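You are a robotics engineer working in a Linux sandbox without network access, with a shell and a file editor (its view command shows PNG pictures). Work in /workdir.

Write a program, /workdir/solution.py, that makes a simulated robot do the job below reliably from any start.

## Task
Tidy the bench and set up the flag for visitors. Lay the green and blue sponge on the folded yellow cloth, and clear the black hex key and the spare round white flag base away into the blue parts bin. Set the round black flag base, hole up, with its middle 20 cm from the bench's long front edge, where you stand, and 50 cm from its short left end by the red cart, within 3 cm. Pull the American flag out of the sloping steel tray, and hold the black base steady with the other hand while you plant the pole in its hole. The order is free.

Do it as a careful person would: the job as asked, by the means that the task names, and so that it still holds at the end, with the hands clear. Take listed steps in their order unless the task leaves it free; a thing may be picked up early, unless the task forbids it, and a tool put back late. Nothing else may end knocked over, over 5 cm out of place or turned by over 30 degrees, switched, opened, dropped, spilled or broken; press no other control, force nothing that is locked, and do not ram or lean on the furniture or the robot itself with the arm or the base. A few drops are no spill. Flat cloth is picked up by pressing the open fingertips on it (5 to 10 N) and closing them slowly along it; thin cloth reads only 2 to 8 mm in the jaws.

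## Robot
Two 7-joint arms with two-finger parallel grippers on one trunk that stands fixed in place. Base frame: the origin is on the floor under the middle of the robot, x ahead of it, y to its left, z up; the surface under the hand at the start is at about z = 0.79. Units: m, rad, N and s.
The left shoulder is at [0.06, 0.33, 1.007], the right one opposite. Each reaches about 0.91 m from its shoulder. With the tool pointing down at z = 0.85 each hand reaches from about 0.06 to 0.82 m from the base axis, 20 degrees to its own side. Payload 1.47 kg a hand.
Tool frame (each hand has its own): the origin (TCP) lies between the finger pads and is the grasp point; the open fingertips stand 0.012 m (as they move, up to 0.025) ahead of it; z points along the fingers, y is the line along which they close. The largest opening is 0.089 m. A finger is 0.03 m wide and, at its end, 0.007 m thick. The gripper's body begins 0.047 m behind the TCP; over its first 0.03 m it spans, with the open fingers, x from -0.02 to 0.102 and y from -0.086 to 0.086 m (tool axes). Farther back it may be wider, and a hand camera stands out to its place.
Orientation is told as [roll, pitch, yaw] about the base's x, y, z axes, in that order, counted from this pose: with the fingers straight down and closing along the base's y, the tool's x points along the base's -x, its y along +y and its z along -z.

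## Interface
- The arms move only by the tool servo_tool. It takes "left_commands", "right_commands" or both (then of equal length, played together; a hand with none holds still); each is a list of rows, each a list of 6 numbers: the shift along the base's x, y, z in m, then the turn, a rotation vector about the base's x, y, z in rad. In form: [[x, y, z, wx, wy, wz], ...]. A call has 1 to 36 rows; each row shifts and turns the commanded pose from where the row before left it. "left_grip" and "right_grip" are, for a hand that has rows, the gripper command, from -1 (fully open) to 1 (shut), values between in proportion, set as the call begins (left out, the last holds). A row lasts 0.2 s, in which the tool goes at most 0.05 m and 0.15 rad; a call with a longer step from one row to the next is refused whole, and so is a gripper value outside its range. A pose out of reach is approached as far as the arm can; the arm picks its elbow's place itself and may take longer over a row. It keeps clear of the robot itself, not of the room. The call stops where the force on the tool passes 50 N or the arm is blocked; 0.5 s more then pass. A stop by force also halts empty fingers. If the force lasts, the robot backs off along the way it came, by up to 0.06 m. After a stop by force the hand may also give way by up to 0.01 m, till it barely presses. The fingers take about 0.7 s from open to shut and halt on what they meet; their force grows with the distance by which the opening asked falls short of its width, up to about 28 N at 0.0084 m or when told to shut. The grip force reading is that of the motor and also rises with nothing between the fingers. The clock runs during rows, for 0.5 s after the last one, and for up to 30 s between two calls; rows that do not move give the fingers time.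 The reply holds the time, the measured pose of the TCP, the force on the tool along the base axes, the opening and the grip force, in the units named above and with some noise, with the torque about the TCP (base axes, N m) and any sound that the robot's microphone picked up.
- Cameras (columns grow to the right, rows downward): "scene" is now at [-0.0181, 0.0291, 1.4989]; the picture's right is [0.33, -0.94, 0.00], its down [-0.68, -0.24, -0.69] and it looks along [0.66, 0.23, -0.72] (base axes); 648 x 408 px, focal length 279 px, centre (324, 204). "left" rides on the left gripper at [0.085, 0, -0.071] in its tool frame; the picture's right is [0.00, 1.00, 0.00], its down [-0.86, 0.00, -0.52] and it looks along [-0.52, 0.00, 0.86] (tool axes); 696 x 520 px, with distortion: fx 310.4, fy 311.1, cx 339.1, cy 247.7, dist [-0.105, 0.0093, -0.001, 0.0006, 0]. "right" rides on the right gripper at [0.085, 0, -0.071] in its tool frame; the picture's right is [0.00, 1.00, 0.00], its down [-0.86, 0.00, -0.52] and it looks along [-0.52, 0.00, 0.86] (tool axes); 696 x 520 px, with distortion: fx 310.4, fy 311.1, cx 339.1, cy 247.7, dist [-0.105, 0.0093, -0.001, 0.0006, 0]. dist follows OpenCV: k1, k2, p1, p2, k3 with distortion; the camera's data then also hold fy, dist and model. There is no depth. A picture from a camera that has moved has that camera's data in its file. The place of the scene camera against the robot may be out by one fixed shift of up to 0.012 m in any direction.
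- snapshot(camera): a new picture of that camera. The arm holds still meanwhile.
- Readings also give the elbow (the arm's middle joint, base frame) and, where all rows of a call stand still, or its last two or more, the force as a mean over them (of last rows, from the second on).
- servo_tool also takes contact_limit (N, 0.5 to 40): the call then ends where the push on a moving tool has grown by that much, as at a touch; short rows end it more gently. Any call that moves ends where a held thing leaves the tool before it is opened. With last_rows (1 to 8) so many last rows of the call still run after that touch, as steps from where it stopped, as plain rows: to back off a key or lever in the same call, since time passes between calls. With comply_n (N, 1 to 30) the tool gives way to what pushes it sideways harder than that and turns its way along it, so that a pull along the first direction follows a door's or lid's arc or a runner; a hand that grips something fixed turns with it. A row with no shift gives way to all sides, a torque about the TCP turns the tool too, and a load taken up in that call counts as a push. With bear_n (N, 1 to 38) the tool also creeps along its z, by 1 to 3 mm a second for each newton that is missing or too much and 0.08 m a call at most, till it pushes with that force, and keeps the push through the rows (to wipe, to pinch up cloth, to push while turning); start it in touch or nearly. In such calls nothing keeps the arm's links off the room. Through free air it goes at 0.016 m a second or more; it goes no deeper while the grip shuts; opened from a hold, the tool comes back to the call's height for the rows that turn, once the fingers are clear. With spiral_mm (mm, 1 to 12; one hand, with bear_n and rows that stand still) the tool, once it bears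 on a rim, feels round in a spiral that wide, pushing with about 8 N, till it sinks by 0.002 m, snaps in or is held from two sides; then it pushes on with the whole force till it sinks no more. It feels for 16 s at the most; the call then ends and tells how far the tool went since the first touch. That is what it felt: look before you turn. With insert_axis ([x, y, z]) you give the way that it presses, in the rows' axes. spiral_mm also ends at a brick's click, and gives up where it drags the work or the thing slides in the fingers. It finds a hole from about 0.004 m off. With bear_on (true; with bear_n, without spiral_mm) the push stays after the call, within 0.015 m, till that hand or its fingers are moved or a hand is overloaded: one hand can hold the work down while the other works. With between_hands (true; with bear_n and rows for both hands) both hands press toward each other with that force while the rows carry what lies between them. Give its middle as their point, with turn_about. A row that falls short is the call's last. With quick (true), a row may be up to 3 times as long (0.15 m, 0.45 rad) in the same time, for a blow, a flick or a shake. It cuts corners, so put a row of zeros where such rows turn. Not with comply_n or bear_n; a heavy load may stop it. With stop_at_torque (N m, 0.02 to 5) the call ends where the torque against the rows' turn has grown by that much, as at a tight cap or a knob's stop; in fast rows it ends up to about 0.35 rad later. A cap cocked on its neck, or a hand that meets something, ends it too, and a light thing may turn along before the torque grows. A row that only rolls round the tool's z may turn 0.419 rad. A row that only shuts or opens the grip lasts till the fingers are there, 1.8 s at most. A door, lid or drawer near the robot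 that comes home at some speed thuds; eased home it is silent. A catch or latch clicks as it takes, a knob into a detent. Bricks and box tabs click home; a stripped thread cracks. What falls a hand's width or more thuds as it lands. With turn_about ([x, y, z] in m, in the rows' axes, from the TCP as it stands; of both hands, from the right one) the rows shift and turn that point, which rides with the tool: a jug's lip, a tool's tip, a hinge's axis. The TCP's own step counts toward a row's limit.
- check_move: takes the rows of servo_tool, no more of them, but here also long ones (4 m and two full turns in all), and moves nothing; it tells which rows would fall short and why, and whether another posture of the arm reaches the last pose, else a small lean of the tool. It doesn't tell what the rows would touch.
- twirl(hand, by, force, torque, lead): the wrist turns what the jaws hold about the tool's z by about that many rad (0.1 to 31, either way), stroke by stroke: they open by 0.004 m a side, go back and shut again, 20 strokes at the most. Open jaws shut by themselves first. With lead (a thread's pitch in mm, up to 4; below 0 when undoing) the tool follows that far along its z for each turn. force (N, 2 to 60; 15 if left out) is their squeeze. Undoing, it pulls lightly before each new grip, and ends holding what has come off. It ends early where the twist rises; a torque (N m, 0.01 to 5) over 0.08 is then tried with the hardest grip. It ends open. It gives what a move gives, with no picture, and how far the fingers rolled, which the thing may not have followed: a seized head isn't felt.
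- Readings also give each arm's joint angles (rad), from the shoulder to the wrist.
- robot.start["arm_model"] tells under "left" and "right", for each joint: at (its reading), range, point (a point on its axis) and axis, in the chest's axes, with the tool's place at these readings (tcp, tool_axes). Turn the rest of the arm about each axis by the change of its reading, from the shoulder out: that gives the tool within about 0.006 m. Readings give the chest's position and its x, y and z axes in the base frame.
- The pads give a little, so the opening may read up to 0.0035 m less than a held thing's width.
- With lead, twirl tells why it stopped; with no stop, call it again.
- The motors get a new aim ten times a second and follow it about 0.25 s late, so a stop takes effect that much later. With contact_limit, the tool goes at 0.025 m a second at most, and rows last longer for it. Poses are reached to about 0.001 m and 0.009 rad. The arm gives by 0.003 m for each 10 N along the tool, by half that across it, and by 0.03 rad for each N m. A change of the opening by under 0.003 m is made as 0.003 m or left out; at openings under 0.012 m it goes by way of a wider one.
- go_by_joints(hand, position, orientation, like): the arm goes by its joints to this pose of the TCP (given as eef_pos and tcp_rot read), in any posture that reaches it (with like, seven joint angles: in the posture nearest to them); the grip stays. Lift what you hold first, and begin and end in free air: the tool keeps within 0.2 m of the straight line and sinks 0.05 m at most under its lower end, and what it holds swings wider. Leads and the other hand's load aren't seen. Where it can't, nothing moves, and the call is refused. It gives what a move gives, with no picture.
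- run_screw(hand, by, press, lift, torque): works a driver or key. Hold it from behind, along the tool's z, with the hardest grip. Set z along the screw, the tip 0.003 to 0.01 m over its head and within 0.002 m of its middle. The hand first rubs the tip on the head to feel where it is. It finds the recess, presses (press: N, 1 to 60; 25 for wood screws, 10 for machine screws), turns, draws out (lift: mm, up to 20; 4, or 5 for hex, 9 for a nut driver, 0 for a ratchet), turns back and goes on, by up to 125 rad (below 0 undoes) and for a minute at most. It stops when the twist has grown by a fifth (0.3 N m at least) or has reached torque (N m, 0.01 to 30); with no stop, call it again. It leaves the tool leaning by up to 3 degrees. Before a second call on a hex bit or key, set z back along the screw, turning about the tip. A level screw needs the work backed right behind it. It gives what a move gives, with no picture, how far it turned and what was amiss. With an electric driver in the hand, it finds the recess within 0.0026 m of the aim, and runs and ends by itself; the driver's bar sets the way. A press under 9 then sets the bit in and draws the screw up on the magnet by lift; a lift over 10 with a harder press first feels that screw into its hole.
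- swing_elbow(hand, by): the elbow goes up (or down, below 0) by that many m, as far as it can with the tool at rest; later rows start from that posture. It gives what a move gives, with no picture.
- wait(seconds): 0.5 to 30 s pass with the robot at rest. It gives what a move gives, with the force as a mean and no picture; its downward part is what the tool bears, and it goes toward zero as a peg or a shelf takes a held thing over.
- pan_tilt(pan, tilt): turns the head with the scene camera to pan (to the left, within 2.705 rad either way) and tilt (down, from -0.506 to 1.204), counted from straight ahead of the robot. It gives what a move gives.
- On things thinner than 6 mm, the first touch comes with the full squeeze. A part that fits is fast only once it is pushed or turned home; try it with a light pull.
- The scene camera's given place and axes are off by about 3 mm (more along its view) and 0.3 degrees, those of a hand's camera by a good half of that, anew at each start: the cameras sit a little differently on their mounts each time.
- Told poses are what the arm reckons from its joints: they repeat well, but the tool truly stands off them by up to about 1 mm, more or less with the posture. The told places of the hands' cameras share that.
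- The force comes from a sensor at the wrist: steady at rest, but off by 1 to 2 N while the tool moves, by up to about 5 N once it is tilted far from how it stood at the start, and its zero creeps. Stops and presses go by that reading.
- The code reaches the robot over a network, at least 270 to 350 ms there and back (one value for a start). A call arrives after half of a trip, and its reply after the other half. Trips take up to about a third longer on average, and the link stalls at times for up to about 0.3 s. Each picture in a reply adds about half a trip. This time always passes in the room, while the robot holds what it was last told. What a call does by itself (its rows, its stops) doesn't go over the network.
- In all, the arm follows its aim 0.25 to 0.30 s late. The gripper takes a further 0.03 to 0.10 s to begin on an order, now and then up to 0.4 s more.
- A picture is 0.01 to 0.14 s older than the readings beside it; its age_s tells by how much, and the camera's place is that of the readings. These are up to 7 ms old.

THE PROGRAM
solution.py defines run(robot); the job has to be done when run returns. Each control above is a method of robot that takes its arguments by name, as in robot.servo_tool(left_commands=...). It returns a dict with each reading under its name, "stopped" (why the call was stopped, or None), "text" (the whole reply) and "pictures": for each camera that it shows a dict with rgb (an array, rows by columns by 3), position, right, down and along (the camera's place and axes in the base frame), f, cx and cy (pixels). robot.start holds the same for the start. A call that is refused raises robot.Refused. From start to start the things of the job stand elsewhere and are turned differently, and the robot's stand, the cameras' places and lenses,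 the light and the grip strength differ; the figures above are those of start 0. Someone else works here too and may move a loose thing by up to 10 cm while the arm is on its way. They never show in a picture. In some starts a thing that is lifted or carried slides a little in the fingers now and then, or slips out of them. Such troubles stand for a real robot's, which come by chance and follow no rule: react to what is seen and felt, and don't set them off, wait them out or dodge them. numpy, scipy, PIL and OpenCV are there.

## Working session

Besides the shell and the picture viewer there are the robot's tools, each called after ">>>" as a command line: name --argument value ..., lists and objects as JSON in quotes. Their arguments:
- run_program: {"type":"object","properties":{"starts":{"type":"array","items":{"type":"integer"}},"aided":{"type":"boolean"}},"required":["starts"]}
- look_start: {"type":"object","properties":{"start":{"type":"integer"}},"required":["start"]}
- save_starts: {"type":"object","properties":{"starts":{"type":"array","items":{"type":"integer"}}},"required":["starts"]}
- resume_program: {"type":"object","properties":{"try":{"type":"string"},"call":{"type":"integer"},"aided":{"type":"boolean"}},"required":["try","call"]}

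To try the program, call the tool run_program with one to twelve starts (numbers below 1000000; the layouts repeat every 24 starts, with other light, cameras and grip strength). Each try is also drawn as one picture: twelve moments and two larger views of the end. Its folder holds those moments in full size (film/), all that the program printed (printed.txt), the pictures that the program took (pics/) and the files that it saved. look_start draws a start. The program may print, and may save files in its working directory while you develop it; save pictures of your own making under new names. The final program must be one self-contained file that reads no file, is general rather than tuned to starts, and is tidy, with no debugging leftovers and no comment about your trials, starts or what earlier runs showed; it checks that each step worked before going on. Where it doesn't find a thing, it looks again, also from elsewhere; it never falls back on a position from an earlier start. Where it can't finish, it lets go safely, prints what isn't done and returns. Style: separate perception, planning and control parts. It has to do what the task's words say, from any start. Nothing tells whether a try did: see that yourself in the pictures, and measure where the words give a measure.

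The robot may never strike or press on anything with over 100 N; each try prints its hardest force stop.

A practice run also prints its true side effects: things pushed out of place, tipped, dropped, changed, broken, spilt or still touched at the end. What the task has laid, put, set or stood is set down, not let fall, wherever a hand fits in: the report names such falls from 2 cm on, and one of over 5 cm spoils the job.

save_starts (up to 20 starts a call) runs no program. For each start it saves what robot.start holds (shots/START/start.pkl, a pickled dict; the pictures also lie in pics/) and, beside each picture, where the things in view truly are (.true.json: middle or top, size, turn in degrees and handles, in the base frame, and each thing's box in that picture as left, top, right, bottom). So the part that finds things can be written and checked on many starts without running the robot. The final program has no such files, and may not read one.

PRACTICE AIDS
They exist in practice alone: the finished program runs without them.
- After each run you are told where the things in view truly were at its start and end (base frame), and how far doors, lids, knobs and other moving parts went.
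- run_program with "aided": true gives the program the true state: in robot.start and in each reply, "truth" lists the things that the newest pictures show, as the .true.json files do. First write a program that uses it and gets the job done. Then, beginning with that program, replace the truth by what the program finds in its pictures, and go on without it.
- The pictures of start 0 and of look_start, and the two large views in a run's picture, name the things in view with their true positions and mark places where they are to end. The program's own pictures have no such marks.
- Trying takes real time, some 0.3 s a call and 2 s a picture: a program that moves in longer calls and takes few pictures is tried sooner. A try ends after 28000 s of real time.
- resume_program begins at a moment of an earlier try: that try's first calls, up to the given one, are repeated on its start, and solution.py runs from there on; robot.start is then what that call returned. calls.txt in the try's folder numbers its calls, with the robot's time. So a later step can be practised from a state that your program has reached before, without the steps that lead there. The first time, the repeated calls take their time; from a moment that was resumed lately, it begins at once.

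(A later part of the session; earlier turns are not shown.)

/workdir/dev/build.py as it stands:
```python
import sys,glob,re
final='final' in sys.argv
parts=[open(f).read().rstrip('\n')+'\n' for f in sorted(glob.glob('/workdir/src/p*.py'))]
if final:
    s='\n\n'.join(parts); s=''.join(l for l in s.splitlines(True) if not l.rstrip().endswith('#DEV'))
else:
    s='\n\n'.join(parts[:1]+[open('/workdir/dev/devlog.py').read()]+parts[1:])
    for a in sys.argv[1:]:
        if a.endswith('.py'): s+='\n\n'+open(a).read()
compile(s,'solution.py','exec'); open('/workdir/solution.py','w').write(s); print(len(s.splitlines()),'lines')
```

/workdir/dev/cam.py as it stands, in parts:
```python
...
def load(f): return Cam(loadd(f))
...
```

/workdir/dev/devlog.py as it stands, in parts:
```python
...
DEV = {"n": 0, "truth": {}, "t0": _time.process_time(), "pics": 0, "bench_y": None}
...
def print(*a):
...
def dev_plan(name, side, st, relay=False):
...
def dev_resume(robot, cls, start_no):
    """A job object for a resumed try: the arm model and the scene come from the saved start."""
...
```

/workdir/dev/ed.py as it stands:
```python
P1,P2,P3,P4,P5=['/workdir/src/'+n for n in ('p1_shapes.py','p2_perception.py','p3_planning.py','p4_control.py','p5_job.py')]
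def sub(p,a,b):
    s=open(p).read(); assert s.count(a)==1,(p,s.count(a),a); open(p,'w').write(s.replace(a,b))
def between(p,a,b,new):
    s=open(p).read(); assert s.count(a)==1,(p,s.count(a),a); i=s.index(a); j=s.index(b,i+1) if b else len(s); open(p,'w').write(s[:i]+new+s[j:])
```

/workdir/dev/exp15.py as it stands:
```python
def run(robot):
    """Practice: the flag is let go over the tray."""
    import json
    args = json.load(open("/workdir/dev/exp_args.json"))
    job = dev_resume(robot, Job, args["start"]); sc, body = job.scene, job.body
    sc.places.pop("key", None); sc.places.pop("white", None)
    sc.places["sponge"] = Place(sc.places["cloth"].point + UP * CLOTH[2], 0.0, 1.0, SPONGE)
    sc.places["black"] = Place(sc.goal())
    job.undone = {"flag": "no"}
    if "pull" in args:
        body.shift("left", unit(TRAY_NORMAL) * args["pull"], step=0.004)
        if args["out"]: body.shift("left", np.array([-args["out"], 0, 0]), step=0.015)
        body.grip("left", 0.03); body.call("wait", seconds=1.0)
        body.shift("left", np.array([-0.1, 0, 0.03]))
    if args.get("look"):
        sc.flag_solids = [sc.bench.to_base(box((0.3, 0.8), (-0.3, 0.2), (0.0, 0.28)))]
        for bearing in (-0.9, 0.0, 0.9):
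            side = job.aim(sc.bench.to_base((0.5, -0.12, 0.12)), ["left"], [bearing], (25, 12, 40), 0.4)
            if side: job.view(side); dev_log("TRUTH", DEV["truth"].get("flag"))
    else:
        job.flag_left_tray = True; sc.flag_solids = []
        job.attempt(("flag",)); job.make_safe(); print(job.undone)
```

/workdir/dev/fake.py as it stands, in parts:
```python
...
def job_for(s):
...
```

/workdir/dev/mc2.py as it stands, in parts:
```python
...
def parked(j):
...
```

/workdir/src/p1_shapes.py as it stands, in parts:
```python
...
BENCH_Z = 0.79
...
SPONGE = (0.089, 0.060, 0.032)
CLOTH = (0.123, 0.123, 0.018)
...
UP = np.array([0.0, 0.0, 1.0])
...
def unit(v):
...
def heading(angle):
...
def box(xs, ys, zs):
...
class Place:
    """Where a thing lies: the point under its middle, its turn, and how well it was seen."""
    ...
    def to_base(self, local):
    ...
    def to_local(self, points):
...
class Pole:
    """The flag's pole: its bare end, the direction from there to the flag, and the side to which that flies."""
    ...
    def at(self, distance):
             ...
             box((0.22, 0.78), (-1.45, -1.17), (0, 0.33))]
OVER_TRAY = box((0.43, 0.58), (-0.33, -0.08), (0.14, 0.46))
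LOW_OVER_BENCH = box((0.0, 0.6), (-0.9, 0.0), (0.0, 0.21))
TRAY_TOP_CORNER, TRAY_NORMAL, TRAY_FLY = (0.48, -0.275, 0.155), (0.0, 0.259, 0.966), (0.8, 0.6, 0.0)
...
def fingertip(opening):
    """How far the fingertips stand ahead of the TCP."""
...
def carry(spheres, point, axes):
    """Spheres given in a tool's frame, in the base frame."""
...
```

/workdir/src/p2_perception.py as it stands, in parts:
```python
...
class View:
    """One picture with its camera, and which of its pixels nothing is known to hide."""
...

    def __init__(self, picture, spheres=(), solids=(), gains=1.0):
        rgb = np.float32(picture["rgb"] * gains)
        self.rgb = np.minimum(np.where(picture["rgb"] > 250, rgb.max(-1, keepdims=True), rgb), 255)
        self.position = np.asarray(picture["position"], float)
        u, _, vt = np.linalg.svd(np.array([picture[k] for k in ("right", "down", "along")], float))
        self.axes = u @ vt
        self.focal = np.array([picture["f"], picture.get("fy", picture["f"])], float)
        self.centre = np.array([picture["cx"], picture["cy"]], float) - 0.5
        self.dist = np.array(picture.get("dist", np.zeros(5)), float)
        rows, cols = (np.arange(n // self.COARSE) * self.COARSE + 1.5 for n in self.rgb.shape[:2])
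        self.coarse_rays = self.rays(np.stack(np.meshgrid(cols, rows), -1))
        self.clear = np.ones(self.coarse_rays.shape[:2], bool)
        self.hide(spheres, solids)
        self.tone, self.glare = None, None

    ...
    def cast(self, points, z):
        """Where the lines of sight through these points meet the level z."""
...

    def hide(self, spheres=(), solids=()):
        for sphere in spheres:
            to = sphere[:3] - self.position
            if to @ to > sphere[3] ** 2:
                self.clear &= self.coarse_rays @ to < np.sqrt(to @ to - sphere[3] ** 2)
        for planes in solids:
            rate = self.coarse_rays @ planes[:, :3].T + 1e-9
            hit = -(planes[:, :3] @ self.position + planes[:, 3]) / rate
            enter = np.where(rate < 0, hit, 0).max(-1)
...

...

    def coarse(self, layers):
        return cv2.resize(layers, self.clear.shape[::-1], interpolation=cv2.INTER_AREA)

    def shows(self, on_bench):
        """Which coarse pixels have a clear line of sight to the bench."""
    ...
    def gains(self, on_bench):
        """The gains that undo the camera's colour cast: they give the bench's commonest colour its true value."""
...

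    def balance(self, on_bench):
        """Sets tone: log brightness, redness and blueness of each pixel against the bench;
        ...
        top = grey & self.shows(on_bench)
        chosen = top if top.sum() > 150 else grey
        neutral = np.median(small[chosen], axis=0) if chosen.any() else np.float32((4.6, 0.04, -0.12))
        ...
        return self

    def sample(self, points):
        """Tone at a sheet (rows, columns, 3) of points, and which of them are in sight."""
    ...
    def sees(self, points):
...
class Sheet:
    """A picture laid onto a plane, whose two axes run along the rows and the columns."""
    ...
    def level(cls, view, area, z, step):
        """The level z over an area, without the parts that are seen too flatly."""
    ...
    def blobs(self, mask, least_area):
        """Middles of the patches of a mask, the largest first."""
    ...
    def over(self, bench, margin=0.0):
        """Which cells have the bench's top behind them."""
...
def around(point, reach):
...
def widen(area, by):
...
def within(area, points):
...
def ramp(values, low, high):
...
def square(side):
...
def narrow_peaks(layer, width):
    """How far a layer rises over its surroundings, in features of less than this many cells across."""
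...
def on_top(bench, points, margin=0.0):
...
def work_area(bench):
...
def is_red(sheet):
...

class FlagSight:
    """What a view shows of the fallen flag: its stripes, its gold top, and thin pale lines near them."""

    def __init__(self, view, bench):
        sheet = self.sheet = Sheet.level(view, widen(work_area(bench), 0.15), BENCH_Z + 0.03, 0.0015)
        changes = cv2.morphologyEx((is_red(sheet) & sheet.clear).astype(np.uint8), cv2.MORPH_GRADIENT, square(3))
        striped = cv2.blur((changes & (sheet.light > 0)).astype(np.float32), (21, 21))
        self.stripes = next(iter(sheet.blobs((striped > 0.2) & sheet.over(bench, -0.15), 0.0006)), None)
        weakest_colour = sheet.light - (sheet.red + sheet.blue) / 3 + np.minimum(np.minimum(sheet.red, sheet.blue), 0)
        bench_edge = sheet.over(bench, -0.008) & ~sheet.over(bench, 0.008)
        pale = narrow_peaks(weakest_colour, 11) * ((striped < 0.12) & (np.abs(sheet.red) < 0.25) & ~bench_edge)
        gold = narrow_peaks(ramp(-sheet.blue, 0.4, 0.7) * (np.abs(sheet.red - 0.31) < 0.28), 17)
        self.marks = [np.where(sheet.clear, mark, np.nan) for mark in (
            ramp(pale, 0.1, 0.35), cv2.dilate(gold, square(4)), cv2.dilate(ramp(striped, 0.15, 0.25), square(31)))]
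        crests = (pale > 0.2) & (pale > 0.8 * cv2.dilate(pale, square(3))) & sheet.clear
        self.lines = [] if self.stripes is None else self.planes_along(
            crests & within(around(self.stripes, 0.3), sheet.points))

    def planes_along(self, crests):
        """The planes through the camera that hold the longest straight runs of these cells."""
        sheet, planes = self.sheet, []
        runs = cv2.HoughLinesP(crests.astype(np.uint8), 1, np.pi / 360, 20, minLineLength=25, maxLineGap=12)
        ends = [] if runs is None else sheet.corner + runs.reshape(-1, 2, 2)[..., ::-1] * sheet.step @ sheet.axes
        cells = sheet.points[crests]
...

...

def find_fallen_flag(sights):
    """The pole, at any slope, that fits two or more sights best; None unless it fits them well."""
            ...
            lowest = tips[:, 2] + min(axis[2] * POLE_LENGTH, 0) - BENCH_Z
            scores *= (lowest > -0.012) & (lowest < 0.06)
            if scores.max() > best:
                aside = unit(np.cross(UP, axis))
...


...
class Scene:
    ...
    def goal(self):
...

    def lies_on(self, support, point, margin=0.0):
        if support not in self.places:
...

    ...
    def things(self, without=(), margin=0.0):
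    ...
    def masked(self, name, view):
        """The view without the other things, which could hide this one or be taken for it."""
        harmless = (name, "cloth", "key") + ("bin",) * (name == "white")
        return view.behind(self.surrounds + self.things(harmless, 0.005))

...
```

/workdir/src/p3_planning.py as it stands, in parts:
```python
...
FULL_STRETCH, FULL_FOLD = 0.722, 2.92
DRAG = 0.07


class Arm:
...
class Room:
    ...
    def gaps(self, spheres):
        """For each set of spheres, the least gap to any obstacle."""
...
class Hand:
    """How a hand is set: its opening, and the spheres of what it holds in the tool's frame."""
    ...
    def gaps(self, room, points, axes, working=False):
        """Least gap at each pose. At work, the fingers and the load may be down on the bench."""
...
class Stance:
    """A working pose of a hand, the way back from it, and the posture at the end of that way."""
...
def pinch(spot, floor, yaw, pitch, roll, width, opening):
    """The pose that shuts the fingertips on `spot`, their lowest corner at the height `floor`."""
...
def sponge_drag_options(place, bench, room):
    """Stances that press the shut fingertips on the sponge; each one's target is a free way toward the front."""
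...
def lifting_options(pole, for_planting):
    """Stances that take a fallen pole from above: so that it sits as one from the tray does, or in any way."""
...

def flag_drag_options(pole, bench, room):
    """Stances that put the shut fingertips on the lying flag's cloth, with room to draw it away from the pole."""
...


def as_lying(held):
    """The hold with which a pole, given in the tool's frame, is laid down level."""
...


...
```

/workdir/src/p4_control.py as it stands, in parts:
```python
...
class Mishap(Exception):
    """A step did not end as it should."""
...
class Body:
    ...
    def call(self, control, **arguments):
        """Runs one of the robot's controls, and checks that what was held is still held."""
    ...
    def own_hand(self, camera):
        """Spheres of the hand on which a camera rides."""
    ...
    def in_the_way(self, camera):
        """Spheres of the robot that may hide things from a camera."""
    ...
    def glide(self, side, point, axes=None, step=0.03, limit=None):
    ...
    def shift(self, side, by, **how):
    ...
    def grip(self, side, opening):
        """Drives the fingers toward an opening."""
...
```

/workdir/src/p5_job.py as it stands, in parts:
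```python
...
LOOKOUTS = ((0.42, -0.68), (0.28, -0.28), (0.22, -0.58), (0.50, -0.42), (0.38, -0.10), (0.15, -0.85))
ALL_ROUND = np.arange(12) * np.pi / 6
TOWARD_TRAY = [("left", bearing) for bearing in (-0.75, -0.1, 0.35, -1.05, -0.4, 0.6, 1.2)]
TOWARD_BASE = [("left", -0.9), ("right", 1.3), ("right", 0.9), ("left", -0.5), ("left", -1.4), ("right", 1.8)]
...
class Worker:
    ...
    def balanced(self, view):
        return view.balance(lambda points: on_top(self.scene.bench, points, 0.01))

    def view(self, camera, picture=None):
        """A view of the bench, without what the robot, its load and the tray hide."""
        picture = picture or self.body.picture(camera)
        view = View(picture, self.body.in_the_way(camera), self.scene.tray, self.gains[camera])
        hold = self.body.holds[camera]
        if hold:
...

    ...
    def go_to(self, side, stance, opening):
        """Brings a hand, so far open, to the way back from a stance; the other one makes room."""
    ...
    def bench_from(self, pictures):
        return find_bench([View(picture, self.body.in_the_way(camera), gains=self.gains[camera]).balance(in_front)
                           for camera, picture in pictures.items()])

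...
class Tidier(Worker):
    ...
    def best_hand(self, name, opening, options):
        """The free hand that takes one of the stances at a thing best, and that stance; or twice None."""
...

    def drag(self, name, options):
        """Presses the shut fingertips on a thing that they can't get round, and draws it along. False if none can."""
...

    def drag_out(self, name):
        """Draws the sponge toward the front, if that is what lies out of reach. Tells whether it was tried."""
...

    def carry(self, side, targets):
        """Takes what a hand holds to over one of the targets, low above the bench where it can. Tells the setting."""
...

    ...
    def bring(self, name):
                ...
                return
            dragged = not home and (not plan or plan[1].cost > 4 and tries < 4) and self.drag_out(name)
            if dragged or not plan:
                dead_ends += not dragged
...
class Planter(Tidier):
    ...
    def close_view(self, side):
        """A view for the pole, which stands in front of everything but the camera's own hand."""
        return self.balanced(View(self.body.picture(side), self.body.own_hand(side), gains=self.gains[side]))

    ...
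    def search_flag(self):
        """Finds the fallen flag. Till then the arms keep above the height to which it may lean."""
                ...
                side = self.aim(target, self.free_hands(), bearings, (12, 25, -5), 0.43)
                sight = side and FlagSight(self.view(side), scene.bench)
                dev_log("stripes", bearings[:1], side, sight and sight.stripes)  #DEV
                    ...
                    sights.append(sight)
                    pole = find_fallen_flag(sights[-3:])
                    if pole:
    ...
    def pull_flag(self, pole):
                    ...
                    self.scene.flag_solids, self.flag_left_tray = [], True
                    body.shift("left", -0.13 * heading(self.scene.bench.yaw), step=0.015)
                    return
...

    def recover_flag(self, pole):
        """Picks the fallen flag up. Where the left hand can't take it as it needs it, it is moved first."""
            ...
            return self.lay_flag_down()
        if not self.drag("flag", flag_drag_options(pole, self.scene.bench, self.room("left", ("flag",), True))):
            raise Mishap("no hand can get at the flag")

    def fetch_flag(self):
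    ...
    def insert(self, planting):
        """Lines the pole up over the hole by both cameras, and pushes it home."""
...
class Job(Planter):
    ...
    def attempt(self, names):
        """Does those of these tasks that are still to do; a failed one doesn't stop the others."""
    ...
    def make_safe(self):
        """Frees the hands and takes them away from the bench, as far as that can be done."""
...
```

View /tmp/m.png

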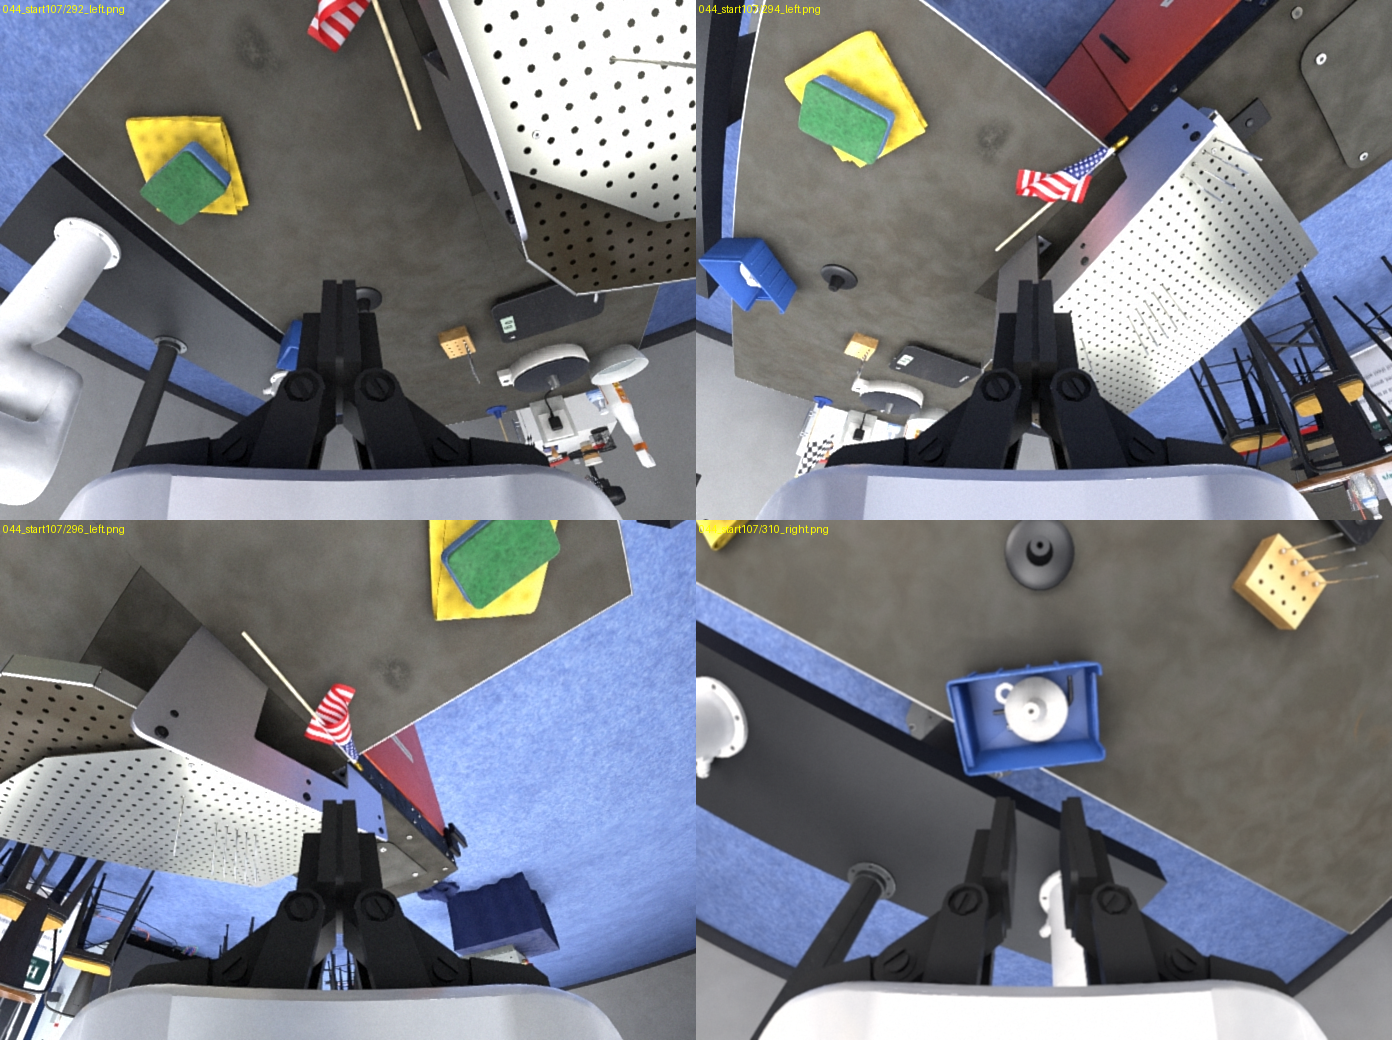

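```bash
cd /workdir; cp -r src /tmp/src_bak_i; cat > /tmp/e1.py <<'EOF'
import sys; sys.path.insert(0,'/workdir/dev')
from ed import *
between(P3,'def flag_drag_options','def as_lying','''def raking_options(pole, scene, room):
    """Stances that put the shut fingertips down beside a fallen pole; each one's target is a free way across it."""
    leans = np.radians([(0, 0), (20, 0), (35, 0), (-35, 0), (-50, 0), (0, 25), (0, -25), (0, 40), (0, -40)])
    corners = box((-0.015, 0.015), (-0.007, 0.007), (fingertip(0),))
    options = []
    for distance, across in itertools.product((0.13, 0.10, 0.07, 0.04, 0.015), (pole.fly, -pole.fly)):
        spot = pole.at(distance)
        end = spot + DRAG * across
        detour = np.linalg.norm(end - scene.goal()) - np.linalg.norm(spot - scene.goal())
        for yaw, lean in itertools.product(ALL_ROUND, leans) if on_top(scene.bench, end, 0.06) else ():
            point, axes = pinch(spot, max(BENCH_Z + 0.001, spot[2] - 0.008), yaw, *lean, 0, 0)
            face = unit(np.cross(pole.axis, axes[:, 2]))
            face *= np.sign(face @ across)
            overlap = 0.007 + ((corners @ axes.T + point - spot) @ face).max()
            options.append(Stance(point - across * overlap / (face @ across), axes, -0.1 * axes[:, 2],
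                                  10 * (detour + DRAG + abs(distance - 0.1)) + 2 * abs(face[2]), DRAG * across))
    return [option for option in options if Hand(0.0).gaps(
        room, option.point + np.outer((0.5, 1.2), option.target), np.array([option.axes] * 2), True).min() > 0.004]


''')
sub(P3,'DRAG = 0.07\n','DRAG = 0.07\nALL_ROUND = np.arange(12) * np.pi / 6\n')
sub(P5,'ALL_ROUND = np.arange(12) * np.pi / 6\n','')
between(P5,'    def drag(self, name, options):','    def carry(self','''    def drag_sponge(self):
        """Presses the shut fingertips on a sponge that they can't get round, and draws it toward the front.
        False if no hand can."""
        place, room = self.scene.places["sponge"], self.room("left", ("sponge",), True)
        side, stance = self.best_hand("sponge", 0.0, sponge_drag_options(place, self.scene.bench, room))
        if side is None:
            return False
        dev_plan("drag", side, stance)  #DEV
        self.failed.append(stance)
        self.go_to(side, stance, 0.0)
        if self.body.glide(side, stance.point + UP * 0.018, step=0.004, limit=4):
            self.body.glide(side, stance.point - UP * 0.006, step=0.001, limit=3.5)
            self.body.shift(side, stance.target, step=0.004, limit=8)
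        self.body.glide(side, stance.point + stance.back, step=0.005, limit=6)
        return True

''')
sub(P5,'''            dragged = not home and (not plan or plan[1].cost > 4 and tries < 4) and self.drag_out(name)
''','''            awkward = not home and (not plan or plan[1].cost > 4 and tries < 4)
            dragged = awkward and name == "sponge" and self.drag_sponge()
''')
sub(P5,'''        if not self.drag("flag", flag_drag_options(pole, self.scene.bench, self.room("left", ("flag",), True))):
            raise Mishap("no hand can get at the flag")
''','''        return self.rake_flag(pole)
''')
sub(P5,'''    def recover_flag(self, pole):''','''    def rake_flag(self, pole):
        """Draws a pole that the fingers can't get round into the open."""
        body, room = self.body, self.room("left", ("flag",), True)
        side, stance = self.best_hand("flag", 0.0, raking_options(pole, self.scene, room))
        if side is None:
            raise Mishap("no hand can get at the flag")
        dev_plan("rake", side, stance)  #DEV
        self.failed.append(stance)
        self.go_to(side, stance, 0.0)
        if body.glide(side, stance.point + 0.03 * stance.back, step=0.004, limit=4):
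            body.shift(side, -UP * 0.007, step=0.001, limit=3)
            body.shift(side, UP * 0.001)
            body.shift(side, stance.target, step=0.004, limit=8)
        body.glide(side, stance.point + stance.back + UP * 0.03, step=0.005, limit=6)

    def recover_flag(self, pole):''')
EOF
python3 /tmp/e1.py; python3 dev/build.py dev/exp15.py; cat > /tmp/t1.py <<'EOF'
import sys,os; os.environ['DEVOUT']='1'
sys.path.insert(0,'/workdir/dev'); from mc2 import *
j=job_for(11); parked(j); j.scene.flag_solids=[]
for n in ('key','white','black','sponge'): j.scene.places.pop(n,None)
b=j.scene.bench
for x in (0.38,0.39,0.40,0.41,0.415,0.42,0.425,0.43):
  for y,ang in ((-0.25,90),(-0.02,-90),(-0.33,90)):
    ax=heading(b.yaw+np.radians(ang)); pole=Pole(b.to_base((x,y,0.0025)),ax,np.cross(UP,ax)); t=time.time()
    g=j.best_hand('flag',0.026,lifting_options(pole,False))
    o=raking_options(pole,j.scene,j.room('left',('flag',),True)); side,st=j.best_hand('flag',0.0,o)
    print(x,y,ang,'grasp',g[0],len(o),side,st and (round(st.cost,2),b.to_local(st.point).round(3),st.axes[:,2].round(2),st.axes[:,0].round(2),st.target.round(2)),round(time.time()-t,1))
EOF
python3 /tmp/t1.py
```

```text
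2715 lines
0.38 -0.25 90 grasp None 306 left (np.float64(1.14), array([ 0.396, -0.15 ,  0.029]), array([ 0.3 ,  0.17, -0.94]), array([-0.81, -0.47, -0.34]), array([-0.07,  0.  ,  0.  ])) 1.3
0.38 -0.02 -90 grasp None 216 left (np.float64(1.15), array([ 0.396, -0.12 ,  0.029]), array([ 0.3 ,  0.17, -0.94]), array([-0.81, -0.47, -0.34]), array([-0.07,  0.  , -0.  ])) 1.1
0.38 -0.33 90 grasp left 347 right (np.float64(1.04), array([ 0.394, -0.3  ,  0.028]), array([ 0.  ,  0.77, -0.64]), array([0.  , 0.64, 0.77]), array([-0.07,  0.  ,  0.  ])) 1.5
0.39 -0.25 90 grasp None 255 left (np.float64(1.74), array([ 0.401, -0.153,  0.03 ]), array([ 0.5 ,  0.29, -0.82]), array([-0.71, -0.41, -0.57]), array([-0.07,  0.  ,  0.  ])) 1.1
0.39 -0.02 -90 grasp None 177 left (np.float64(1.75), array([ 0.401, -0.123,  0.03 ]), array([ 0.5 ,  0.29, -0.82]), array([-0.71, -0.41, -0.57]), array([-0.07,  0.  , -0.  ])) 0.9
0.39 -0.33 90 grasp right 298 right (np.float64(1.1), array([ 0.404, -0.3  ,  0.028]), array([ 0.  ,  0.77, -0.64]), array([0.  , 0.64, 0.77]), array([-0.07,  0.  ,  0.  ])) 1.4
0.4 -0.25 90 grasp None 198 left (np.float64(2.68), array([ 0.409, -0.144,  0.024]), array([ 0.56, -0.32, -0.77]), array([0.5 , 0.87, 0.  ]), array([-0.07,  0.  ,  0.  ])) 1.1
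0.4 -0.02 -90 grasp None 113 left (np.float64(2.72), array([ 0.409, -0.126,  0.024]), array([ 0.56,  0.32, -0.77]), array([ 0.5 , -0.87,  0.  ]), array([-0.07,  0.  , -0.  ])) 0.6
0.4 -0.33 90 grasp right 232 right (np.float64(1.65), array([ 0.422, -0.328,  0.024]), array([ 0.  ,  0.64, -0.77]), array([ 1., -0.,  0.]), array([-0.07,  0.  ,  0.  ])) 1.0
0.41 -0.25 90 grasp None 180 left (np.float64(3.36), array([ 0.411, -0.15 ,  0.024]), array([ 0.64, -0.  , -0.77]), array([0., 1., 0.]), array([-0.07,  0.  ,  0.  ])) 0.8
0.41 -0.02 -90 grasp None 122 left (np.float64(3.42), array([ 0.411, -0.12 ,  0.024]), array([ 0.64, -0.  , -0.77]), array([0., 1., 0.]), array([-0.07,  0.  , -0.  ])) 0.6
0.41 -0.33 90 grasp right 214 right (np.float64(2.04), array([ 0.426, -0.326,  0.024]), array([ 0.32,  0.56, -0.77]), array([ 0.87, -0.5 ,  0.  ]), array([-0.07,  0.  ,  0.  ])) 0.9
0.415 -0.25 90 grasp None 171 left (np.float64(4.21), array([ 0.416, -0.15 ,  0.024]), array([ 0.64, -0.  , -0.77]), array([0., 1., 0.]), array([-0.07,  0.  ,  0.  ])) 0.8
0.415 -0.02 -90 grasp None 117 left (np.float64(4.26), array([ 0.416, -0.12 ,  0.024]), array([ 0.64, -0.  , -0.77]), array([0., 1., 0.]), array([-0.07,  0.  , -0.  ])) 0.7
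0.415 -0.33 90 grasp right 201 left (np.float64(2.03), array([ 0.431, -0.326,  0.024]), array([ 0.32,  0.56, -0.77]), array([ 0.87, -0.5 ,  0.  ]), array([-0.07,  0.  ,  0.  ])) 0.9
0.42 -0.25 90 grasp None 140 None None 0.7
0.42 -0.02 -90 grasp None 95 None None 0.7
0.42 -0.33 90 grasp None 171 left (np.float64(2.03), array([ 0.436, -0.326,  0.024]), array([ 0.32,  0.56, -0.77]), array([ 0.87, -0.5 ,  0.  ]), array([-0.07,  0.  ,  0.  ])) 1.0
0.425 -0.25 90 grasp None 118 None None 0.8
0.425 -0.02 -90 grasp None 81 None None 0.7
0.425 -0.33 90 grasp None 149 left (np.float64(2.02), array([ 0.441, -0.326,  0.024]), array([ 0.32,  0.56, -0.77]), array([ 0.87, -0.5 ,  0.  ]), array([-0.07,  0.  ,  0.  ])) 0.8
0.43 -0.25 90 grasp None 76 None None 0.7
0.43 -0.02 -90 grasp None 55 None None 0.5
0.43 -0.33 90 grasp None 110 left (np.float64(2.01), array([ 0.446, -0.326,  0.024]), array([ 0.32,  0.56, -0.77]), array([ 0.87, -0.5 ,  0.  ]), array([-0.07,  0.  ,  0.  ])) 0.7
```

```bash
cd /workdir; echo '{"start":11}' > dev/exp_args.json; python3 dev/build.py dev/exp15.py
```

```text
2715 lines
```

>>> resume_program --try "044_start107" --call 108 --aided true

```text
start 107: the program ran to its end; ended at 494 s after 83 calls; force stops 0; side effects: none; picture: runs/050_start107/film.png
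truly, at the start (base frame, m): sponge middle [0.572, -0.157, 0.806]; folded cleaning cloth middle [0.4, 0.344, 0.8], turned 58.0 degrees; flag desk stand middle [0.562, 0.082, 0.806], turned 74.0 degrees; demo bench top [0.64, -0.21, 0.79], turned -90.0 degrees; small american flag middle [0.728, 0.232, 1.081], turned 124.0 degrees; black stand's hole top [0.562, 0.082, 0.797], turned 74.0 degrees; flag desk stand middle [0.607, 0.329, 0.806], turned 50.0 degrees; parts bin middle [0.318, -0.091, 0.822], turned 37.0 degrees; hex key middle [0.662, 0.03, 0.792], turned -61.0 degrees
truly, at the end (base frame, m): sponge middle [0.399, 0.334, 0.826]; folded cleaning cloth middle [0.399, 0.341, 0.8], turned 58.0 degrees; flag desk stand middle [0.463, -0.018, 0.806], turned 40.0 degrees; demo bench top [0.64, -0.21, 0.79], turned -90.0 degrees; small american flag middle [0.47, -0.019, 0.937], turned 103.0 degrees; black stand's hole top [0.463, -0.018, 0.797], turned 40.0 degrees; flag desk stand middle [0.325, -0.093, 0.822], turned -68.0 degrees; parts bin middle [0.318, -0.091, 0.822], turned 37.0 degrees; small checkered flag middle [0.584, -0.827, 0.937], turned 90.0 degrees; flag cloth middle [0.626, -0.808, 0.968], its own corners [[0.585, -0.823, 0.949], [0.66, -0.785, 0.889], [0.667, -0.873, 0.94], [0.588, -0.82, 1.05]], 37% lying open
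truly, parts that move: kitchen scale tare button slides from 0 (shut) to 2 (open) mm: -0 at the start, -0 to -0 on the way, -0 at the end
With the flag: the left hand lost what it held.
{}
```

```bash
cd /workdir; cut -c1-200 runs/050_start107/log.txt | sed -n 8,75p
```

```text
[  0] seen key [0.6462 0.0257 0.79  ] yaw 299 q 0.96 1 
[  1]    wait r {'seconds': 0.5} p [ 0.3305 -0.5702  1.1572] w 0.018 gf 0.2 F [ 0.1  0.  -0.4] t 290.6 cpu 6  
[  2]    go_by l  p [0.3296 0.5704 1.1568] w 0.0202 gf 0.0 F [ 0.   0.2 -0.1] t 294.6 cpu 6  
[  3]    go_by r  p [ 0.5317 -0.1396  1.0983] w 0.018 gf 0.1 F [ 0.  -0.3 -0.5] t 297.4 cpu 6  
[  4]    snap right
[  4] stripes [0.] right [0.6023 0.3384 0.82  ]
[  4] fallen fit 1 0.0 [7]
[  5]    go_by r  p [ 0.3286 -0.5707  1.1568] w 0.018 gf 0.1 F [ 0.5 -0.1 -0.4] t 301.2 cpu 7  
[  6]    go_by l  p [0.5172 0.4452 1.1287] w 0.0202 gf 0.1 F [ 0.   0.3 -0.5] t 304.4 cpu 7  
[  7]    snap left
[  7] stripes [-0.9] left [0.6367 0.3642 0.82  ]
[  7] fallen fit 2 1.82 [7, 10]
[  7] pole fallen [0.5603 0.2205 0.795 ] [0.3917 0.92   0.0126] centre [0.6148 0.3484 0.7967] truth ([0.617, 0.35, 0.793], 90) [0.465, -0.018, 0.797]
[  8]    go_by l  p [0.5336 0.251  1.1246] w 0.0202 gf 0.0 F [ 0.4  0.1 -0.5] t 311.1 cpu 7  
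[  9]    snap left
[  9] stripes [0.9] left [0.6352 0.3426 0.82  ]
[  9] fallen fit 3 2.8 [7, 10, 10]
[  9] pole fallen [0.5613 0.2201 0.7932] [0.3943 0.919  0.0076] centre [0.6161 0.3478 0.7942] truth ([0.617, 0.35, 0.793], 90) [0.465, -0.018, 0.797]
[  9] PLAN pole left  cost 2.24 [0.5958 0.3005 0.82  ] z [-0.18 -0.41 -0.89] x [-0.35 -0.82  0.45] back [0.   0.   0.11] q [-0.61  0.5   0.63  1.61  0.14  1.32 -2.04]
[ 10]    servo l {'left_grip': 0.42} p [0.5333 0.251  1.1246] w 0.0259 gf 0.2 F [ 0.3  0.3 -0.4] t 317.1 cpu 11  
[ 11]    go_by l  p [0.5958 0.3004 0.9299] w 0.0259 gf 0.0 F [-0.9  0.4  0.2] t 319.3 cpu 11  
[ 12]    snap left
[ 12] pole line rival 0.0 0.0538 0.47 seen 0.115 off -0.0002 slope 0.004
[ 13]    servo l  p [0.5957 0.3005 0.9302] w 0.0259 gf 0.0 F [-0.5  0.4  0.2] t 321.1 cpu 11  
[ 14]    servo l {'contact_limit': 4} p [0.5953 0.3009 0.8246] w 0.0259 gf 0.0 F [-0.8  0.3  0.4] t 327.4 cpu 11  
[ 15]    servo l {'contact_limit': 3} p [0.596  0.301  0.8191] w 0.0259 gf 0.5 F [-1.1  0.4  0.8] t 330.4 cpu 11 STOP stopped in row 9 (left hand): the force on the tool changed by as much as was aske
[ 16]    servo l  p [0.5961 0.301  0.8191] w 0.0259 gf 0.8 F [-1.2  0.4  2.5] t 331.5 cpu 11  
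[ 17]    servo l {'left_grip': 1.0} p [0.5962 0.3011 0.8187] w 0.0047 gf 25.9 F [-0.4  0.8  2.3] t 333.4 cpu 11  
[ 18]    servo l {'contact_limit': 10} p [0.5963 0.3011 0.847 ] w 0.0 gf 21.8 F [-0.9  0.5 -0.1] t 335.8 cpu 11 STOP stopped in row 8 (left hand): the held thing left the tool; the commanded pose is n
[ 18] PRINT With the flag: the left hand lost what it held.
[ 19]    servo l {'left_grip': 0.55} p [0.5964 0.3012 0.8471] w 0.0202 gf 0.0 F [-0.9  0.6  0. ] t 337.8 cpu 11  
[ 20]    servo l {'contact_limit': 6} p [0.5965 0.3014 0.9308] w 0.0202 gf 0.0 F [-0.7  0.5  0. ] t 342.2 cpu 11  
[ 21]    go_by l  p [0.3298 0.5707 1.1575] w 0.0202 gf 0.1 F [0.1 0.2 0. ] t 346.0 cpu 11  
[ 22]    go_by r  p [ 0.5313 -0.1396  1.0982] w 0.018 gf 0.0 F [ 0.2  0.  -1. ] t 348.8 cpu 11  
[ 23]    snap right
[ 23] stripes [0.] right [0.5977 0.3374 0.82  ]
[ 23] fallen fit 1 0.0 [11]
[ 24]    go_by r  p [ 0.3291 -0.5698  1.1567] w 0.018 gf 0.1 F [ 0.4  0.3 -0.7] t 352.8 cpu 12  
[ 25]    go_by l  p [0.5124 0.4447 1.1281] w 0.0202 gf 0.0 F [-0.3  0.3 -0.2] t 356.0 cpu 12  
[ 26]    snap left
[ 26] stripes [-0.9] left [0.6239 0.3624 0.82  ]
[ 26] fallen fit 2 1.61 [11, 8]
[ 26] pole fallen [0.5576 0.22   0.7947] [0.3945 0.9188 0.0131] centre [0.6125 0.3477 0.7965] truth ([0.615, 0.35, 0.793], 90) [0.465, -0.018, 0.797]
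[ 27]    go_by l  p [0.5252 0.2491 1.123 ] w 0.0202 gf 0.0 F [ 0.4  0.1 -0.2] t 362.8 cpu 12  
[ 28]    snap left
[ 28] stripes [0.9] left [0.622  0.3418 0.82  ]
[ 28] fallen fit 3 2.45 [11, 8, 8]
[ 28] pole fallen [0.5585 0.2196 0.793 ] [0.3965 0.918  0.0093] centre [0.6137 0.3472 0.7942] truth ([0.615, 0.35, 0.793], 90) [0.465, -0.018, 0.797]
[ 29]    go_by l  p [0.6287 0.3915 1.1485] w 0.0202 gf 0.0 F [ 0.5  0.2 -0.1] t 369.1 cpu 14  
[ 30]    snap left
[ 30] stripes [-1.9] left [0.6371 0.3586 0.82  ]
[ 30] fallen fit 3 2.95 [8, 8, 8]
[ 30] pole fallen [0.5592 0.2217 0.7933] [0.4    0.9165 0.0026] centre [0.6148 0.3491 0.7937] truth ([0.615, 0.35, 0.793], 90) [0.465, -0.018, 0.797]
[ 30] PLAN pole left  cost 2.21 [0.5943 0.302  0.82  ] z [-0.18 -0.41 -0.89] x [-0.36 -0.82  0.45] back [0.   0.   0.11] q [-0.62  0.5   0.63  1.61  0.14  1.32 -2.05]
[ 31]    servo l {'left_grip': 0.42} p [0.6286 0.3911 1.1487] w 0.0259 gf 0.0 F [ 0.1 -0.1 -0.2] t 375.1 cpu 17  
[ 32]    go_by l  p [0.5946 0.3019 1.0001] w 0.0259 gf 0.0 F [-0.7  0.1  0.2] t 380.1 cpu 17  
[ 33]    go_by l  p [0.5943 0.3018 0.9303] w 0.0259 gf 0.0 F [-0.4  0.6 -0.3] t 381.4 cpu 17  
[ 34]    snap left
[ 34] pole line rival 0.0 0.0519 0.45 seen 0.115 off -0.0004 slope 0.008
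[ 35]    servo l  p [0.5943 0.302  0.9303] w 0.0259 gf 0.0 F [-0.3  0.5  0.3] t 383.3 cpu 17  
[ 36]    servo l {'contact_limit': 4} p [0.5945 0.302  0.8242] w 0.0259 gf 0.1 F [-0.9  0.3  0.3] t 389.6 cpu 17  
[ 37]    servo l {'contact_limit': 3} p [0.5947 0.3022 0.8195] w 0.0259 gf 0.1 F [-0.6  0.4  1.4] t 392.4 cpu 17 STOP stopped in row 9 (left hand): the force on the tool changed by as much as was aske
[ 38]    servo l  p [0.5949 0.3022 0.8195] w 0.0259 gf 0.1 F [-0.9  0.3  2.7] t 393.6 cpu 17  
[ 39]    servo l {'left_grip': 1.0} p [0.5949 0.3023 0.8188] w 0.0047 gf 25.9 F [-0.6  0.7  1.8] t 395.8 cpu 17  
[ 40]    servo l {'contact_limit': 10} p [0.5942 0.3024 0.868 ] w 0.0047 gf 26.2 F [-0.8  0.5  0. ] t 399.4 cpu 17  
[ 41]    servo l {'contact_limit': 6} p [0.5945 0.2591 0.9303] w 0.0047 gf 26.1 F [-0.7  0.6  0.3] t 403.6 cpu 17  
[ 41] PLAN steady right  cost 0.26 [ 0.4623 -0.0244  0.837 ] z [ 0.13  0.72 -0.68] x [-0.12 -0.67 -0.73] back [-0.0096 -0.0542  0.08  ] q [ 0.46 -0.1  -0.12  2.47  1.24  0.72  1.12]
[ 41] PLAN plant left  cost 3.52 [ 0.4464 -0.0023  0.8852] z [ 0.57 -0.68 -0.45] x [-0.29  0.35 -0.89] back [-0.0546  0.0651  0.085 ] q [ 0.52 -0.48  0.18  2.73  2.39  0.3   0.71]
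```

```bash
cd /workdir; sed -n 103,114p runs/044_start107/calls.txt | cut -c1-200; grep -E "^\[1(0[4-9]|10)\]" runs/044_start107/log.txt | cut -c1-200; cat runs/050_start107/calls.txt | sed -n 103,114p | cut -c1-200
```

```text
103 267.7 s snapshot
104 272.6 s servo_tool
105 274.8 s servo_tool
106 278.9 s servo_tool
107 281.5 s servo_tool
108 283.4 s servo_tool
109 286.1 s go_by_joints
110 286.6 s snapshot
111 293.0 s go_by_joints
112 293.3 s snapshot
113 300.4 s servo_tool
114 305.7 s go_by_joints
[104]    servo l {'contact_limit': 3} p [0.7189 0.2238 1.0539] w 0.0338 gf 0.0 F [ 0.8 -0.4 -1. ] t 272.6 cpu 35  
[105]    servo l {'left_grip': 1.0} p [0.7188 0.2233 1.0537] w 0.0047 gf 25.9 F [ 0.4 -1.1 -1.1] t 274.8 cpu 35  
[106]    servo l {'contact_limit': 12} p [0.7186 0.2388 1.111 ] w 0.0047 gf 25.7 F [ 0.4 -0.3 -1.2] t 278.9 cpu 35  
[107]    servo l  p [0.5993 0.2393 1.1109] w 0.0 gf 22.9 F [ 0.2 -0.6 -1.2] t 281.5 cpu 35 STOP stopped in row 9 (left hand): the held thing left the tool; the commanded pose is now the measured one [
[107] PRINT With the flag: the left hand lost what it held.
[108]    servo l {'left_grip': 0.55} p [0.5992 0.2393 1.1109] w 0.0202 gf 0.1 F [ 0.8 -0.5 -1. ] t 283.4 cpu 35  
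[109]    go_by l  p [ 0.3265 -0.0176  1.0981] w 0.0202 gf 0.0 F [ 0.5  0.  -0.5] t 286.1 cpu 35  
[110]    snap left
[110] stripes [0.] left [0.6282 0.3738 0.82  ]
[110] fallen fit 1 0.0 [7]
103 267.7 s snapshot
104 272.6 s servo_tool
105 274.8 s servo_tool
106 278.9 s servo_tool
107 281.7 s servo_tool
108 283.7 s servo_tool
109 290.6 s wait
110 294.6 s go_by_joints
111 297.4 s go_by_joints
112 297.8 s snapshot
113 301.2 s go_by_joints
114 304.4 s go_by_joints
```

```bash
cd /workdir; cat > /tmp/e2.py <<'EOF'
import sys; sys.path.insert(0,'/workdir/dev')
from ed import *
sub(P2,'def __init__(self, picture, spheres=(), solids=(), gains=1.0):','def __init__(self, picture, spheres=(), gains=1.0):')
sub(P2,'''        self.hide(spheres, solids)
        self.tone''','''        self.hide(spheres)
        self.tone''')
between(P2,'    def hide(self, spheres=(), solids=()):','    def coarse(self','''    def hide(self, spheres):
        for sphere in spheres:
            to = sphere[:3] - self.position
            if to @ to > sphere[3] ** 2:
                self.clear &= self.coarse_rays @ to < np.sqrt(to @ to - sphere[3] ** 2)

    def behind(self, solids):
        """A copy in which these solids, too, hide what lies behind them."""
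        other = copy.copy(self)
        for planes in solids:
            rate = self.coarse_rays @ planes[:, :3].T + 1e-9
            hit = -(planes[:, :3] @ self.position + planes[:, 3]) / rate
            enter = np.where(rate < 0, hit, 0).max(-1)
            other.clear = other.clear & (enter > np.where(rate > 0, hit, np.inf).min(-1))
        return other

''')
between(P2,'    def balance(self, on_bench):','        chosen = top','''    def balance(self, on_bench, solids=()):
        """Sets tone: log brightness, redness and blueness of each pixel against the bench, where these solids
        don't hide that; and glare: the brightness from which on a pixel is washed out."""
        tone = np.log(self.rgb + 8)
        tone = np.stack([tone.mean(-1), tone[..., 0] - tone[..., 1], tone[..., 2] - tone[..., 1]], -1)
        small, past = self.coarse(tone), self.behind(solids)
        grey = (past.clear & (np.abs(small[..., 1] - 0.02) < 0.16) & (np.abs(small[..., 2] + 0.08) < 0.2)
                & (small[..., 0] < np.log(185)))
        top = grey & past.shows(on_bench)
''')
sub(P2,'return view.behind(self.surrounds + self.things(harmless, 0.005))','return view.behind(self.tray + self.surrounds + self.things(harmless, 0.005))')
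sub(P2,'"""The view without the other things,','"""The view without the furniture and the other things,')
between(P2,'class FlagSight:','    def planes_along','''class FlagSight:
    """What a view shows of the fallen flag: its stripes, its gold top, and near them thin pale lines off the tray."""

    def __init__(self, view, scene):
        bench, past_tray = scene.bench, view.behind(scene.tray)
        sheet = self.sheet = Sheet.level(view, widen(work_area(bench), 0.15), BENCH_Z + 0.03, 0.0015)
        off_tray = sheet.clear & past_tray.sample(sheet.points)[1]
        changes = cv2.morphologyEx((is_red(sheet) & sheet.clear).astype(np.uint8), cv2.MORPH_GRADIENT, square(3))
        striped = cv2.blur((changes & (sheet.light > 0)).astype(np.float32), (21, 21))
        weakest_colour = sheet.light - (sheet.red + sheet.blue) / 3 + np.minimum(np.minimum(sheet.red, sheet.blue), 0)
        bench_edge = sheet.over(bench, -0.008) & ~sheet.over(bench, 0.008)
        pale = narrow_peaks(weakest_colour, 11) * ((striped < 0.12) & (np.abs(sheet.red) < 0.25) & ~bench_edge)
        gold = narrow_peaks(ramp(-sheet.blue, 0.4, 0.7) * (np.abs(sheet.red - 0.31) < 0.28), 17)
        self.marks = [np.where(off_tray, ramp(pale, 0.1, 0.35), np.nan)] + [
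            np.where(off_tray | sheet.clear & (mark > 0.5), mark, np.nan)
            for mark in (cv2.dilate(gold, square(4)), cv2.dilate(ramp(striped, 0.15, 0.25), square(31)))]
        self.stripes, self.lines = None, []
        for middle in sheet.blobs((striped > 0.2) & sheet.over(bench, -0.15), 0.0006)[:1]:
            crests = (pale > 0.2) & (pale > 0.8 * cv2.dilate(pale, square(3))) & off_tray
            self.lines = self.planes_along(crests & within(around(middle, 0.4), sheet.points))
            self.stripes = middle if past_tray.sees(middle) else view.cast(middle, BENCH_Z + TRAY_HEIGHT)

''')
sub(P2,'def find_fallen_flag(sights):','def find_fallen_flag(sights, scene):')
sub(P2,'''            scores *= (lowest > -0.012) & (lowest < 0.06)
''','''            scores *= (lowest > -0.012) & ((lowest < 0.06) | scene.near_tray(tips + 0.2 * axis, 0.03))
''')
sub(P2,'''    def lies_on(self''','''    def near_tray(self, points, reach):
        return np.any([(points @ planes[:, :3].T + planes[:, 3]).max(-1) < reach for planes in self.tray], 0)

    def lies_on(self''')
sub(P1,'OVER_TRAY =','TRAY_HEIGHT = 0.18\nOVER_TRAY =')
sub(P5,'''        return view.balance(lambda points: on_top(self.scene.bench, points, 0.01))''','''        return view.balance(lambda points: on_top(self.scene.bench, points, 0.01), self.scene.tray)''')
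sub(P5,'''        """A view of the bench, without what the robot, its load and the tray hide."""
        picture = picture or self.body.picture(camera)
        view = View(picture, self.body.in_the_way(camera), self.scene.tray, self.gains[camera])
''','''        """A view of the bench, without what the robot and its load hide."""
        picture = picture or self.body.picture(camera)
        view = View(picture, self.body.in_the_way(camera), self.gains[camera])
''')
sub(P5,'self.body.in_the_way(camera), gains=self.gains[camera])','self.body.in_the_way(camera), self.gains[camera])')
sub(P5,'self.body.own_hand(side), gains=self.gains[side])','self.body.own_hand(side), self.gains[side])')
sub(P5,'FlagSight(self.view(side), scene.bench)','FlagSight(self.view(side), scene)')
sub(P5,'find_fallen_flag(sights[-3:])','find_fallen_flag(sights[-3:], scene)')
sub(P5,'-0.13 * heading(self.scene.bench.yaw), step=0.015','-0.14 * heading(self.scene.bench.yaw + 0.4), step=0.015')
EOF
python3 /tmp/e2.py; cat > dev/exp16.py <<'EOF'
def run(robot):
    """Practice: the flag is let go over the tray; the arguments come from a queue."""
    import json
    q = json.load(open("/workdir/dev/queue.json")); args = q.pop(0); json.dump(q, open("/workdir/dev/queue.json", "w"))
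    print(args)
    job = dev_resume(robot, Job, args.get("start", 11)); sc, body = job.scene, job.body
    sc.places.pop("key", None); sc.places.pop("white", None)
    sc.places["sponge"] = Place(sc.places["cloth"].point + UP * CLOTH[2], 0.0, 1.0, SPONGE)
    sc.places["black"] = Place(sc.goal())
    job.undone = {"flag": "no"}
    if "pull" in args:
        body.shift("left", unit(TRAY_NORMAL) * args["pull"], step=0.004)
        if args.get("out"): body.shift("left", -args["out"] * heading(sc.bench.yaw + args.get("dir", 0.4)), step=0.015)
        body.grip("left", 0.02); body.call("wait", seconds=1.0)
    job.flag_left_tray = args.get("pull", 1) >= 0.06
    if job.flag_left_tray: sc.flag_solids = []
    if args.get("look"):
        try: job.search_flag()
        except Mishap as m: print(m)
        t = DEV["truth"].get("flag"); print(t, t and sc.bench.to_local(t["centre"]))
    else:
        job.attempt(("flag",)); job.make_safe(); print(job.undone)
EOF
echo '[{"pull":0.015,"look":1},{"pull":0.035,"look":1},{"pull":0.06,"look":1},{"pull":0.06,"out":0.025,"look":1},{"pull":0.06,"out":0.05,"look":1}]' > dev/queue.json; python3 dev/build.py dev/exp16.py; grep -n "View(" dev/*.py | grep -v "^dev/exp" | cut -c1-150
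```

```text
2721 lines
dev/replay.py:13:    if getattr(j,'_p0',None)!=p0: j._p0=p0; j.gains[cam]=View(loadd(p0)).gains(in_front)
dev/t_base2.py:21:                r=j.balanced(View(loadd(sn[n][1]),j.body.own_hand('right')))
dev/t_cast.py:13:        v=View(st['pictures'][c],body.in_the_way(c),[half_spaces(b.to_base(p)) for p in TRAY])
dev/t_pole.py:8:        st=pickle.load(open(s,'rb')); j.body.readings=st['readings']; v=View(loadd(p),j.body.in_the_way('left')).balance(lambda q:on_t
dev/t_pole.py:20:    v=View(loadd(p),carry(np.vstack([finger_spheres(j.body.width(cam)),palm_spheres(j.body.width(cam))[:-2]]),*j.body.pose(cam))).bal
dev/test_plan.py:8:    c,p,s=log[i]; v=View(p); im=p['rgb'].copy()
dev/test_start.py:16:    V={c:View(st['pictures'][c],sp).balance(lambda p:(p[...,0]>.42)&(p[...,0]<.7)&(abs(p[...,1])<.4)) for c in('left','right','sc
```

>>> resume_program --try "044_start107" --call 105 --aided true

```text
start 107: the program ran to its end; ended at 289 s after 5 calls; force stops 1, the hardest at 50 N; side effects: flag is still touched; flag cloth is still touched; picture: runs/051_start107/film.png
truly, at the start (base frame, m): sponge middle [0.572, -0.157, 0.806]; folded cleaning cloth middle [0.4, 0.344, 0.8], turned 58.0 degrees; flag desk stand middle [0.562, 0.082, 0.806], turned 74.0 degrees; demo bench top [0.64, -0.21, 0.79], turned -90.0 degrees; small american flag middle [0.728, 0.232, 1.081], turned 124.0 degrees; black stand's hole top [0.562, 0.082, 0.797], turned 74.0 degrees; flag desk stand middle [0.607, 0.329, 0.806], turned 50.0 degrees; parts bin middle [0.318, -0.091, 0.822], turned 37.0 degrees; hex key middle [0.662, 0.03, 0.792], turned -61.0 degrees
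truly, at the end (base frame, m): sponge middle [0.399, 0.334, 0.826]; folded cleaning cloth middle [0.399, 0.341, 0.8], turned 58.0 degrees; flag desk stand middle [0.465, -0.018, 0.806], turned 39.0 degrees; demo bench top [0.64, -0.21, 0.79], turned -90.0 degrees; small american flag middle [0.71, 0.243, 1.077], turned 103.0 degrees; black stand's hole top [0.465, -0.018, 0.797], turned 39.0 degrees; flag desk stand middle [0.325, -0.093, 0.822], turned -68.0 degrees; parts bin middle [0.318, -0.091, 0.822], turned 37.0 degrees; flag cloth middle [0.728, 0.294, 1.101], its own corners [[0.707, 0.252, 1.086], [0.733, 0.301, 1.016], [0.804, 0.272, 1.083], [0.694, 0.284, 1.181]], 17% lying open; locating pin middle [0.793, 0.304, 0.968], turned -90.0 degrees; locating pin middle [0.826, 0.368, 0.951], turned -90.0 degrees; locating pin middle [0.826, 0.384, 0.947], turned -90.0 degrees; locating pin middle [0.826, 0.4, 0.943], turned -90.0 degrees; locating pin middle [0.826, 0.416, 0.939], turned -90.0 degrees; locating pin middle [0.826, 0.432, 0.934], turned -90.0 degrees; locating pin middle [0.727, 0.543, 0.905], turned -90.0 degrees
{'pull': 0.015, 'look': 1}
the left arm was stopped on its way
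{'name': 'small american flag', 'centre': [0.71, 0.243, 1.076], 'size': [0.008, 0.008, 0.278], 'yaw': 103.0, 'tilt': 21, 'foot_top_z': [0.945, 1.208]} [ 0.451  -0.2434  0.286 ]
```

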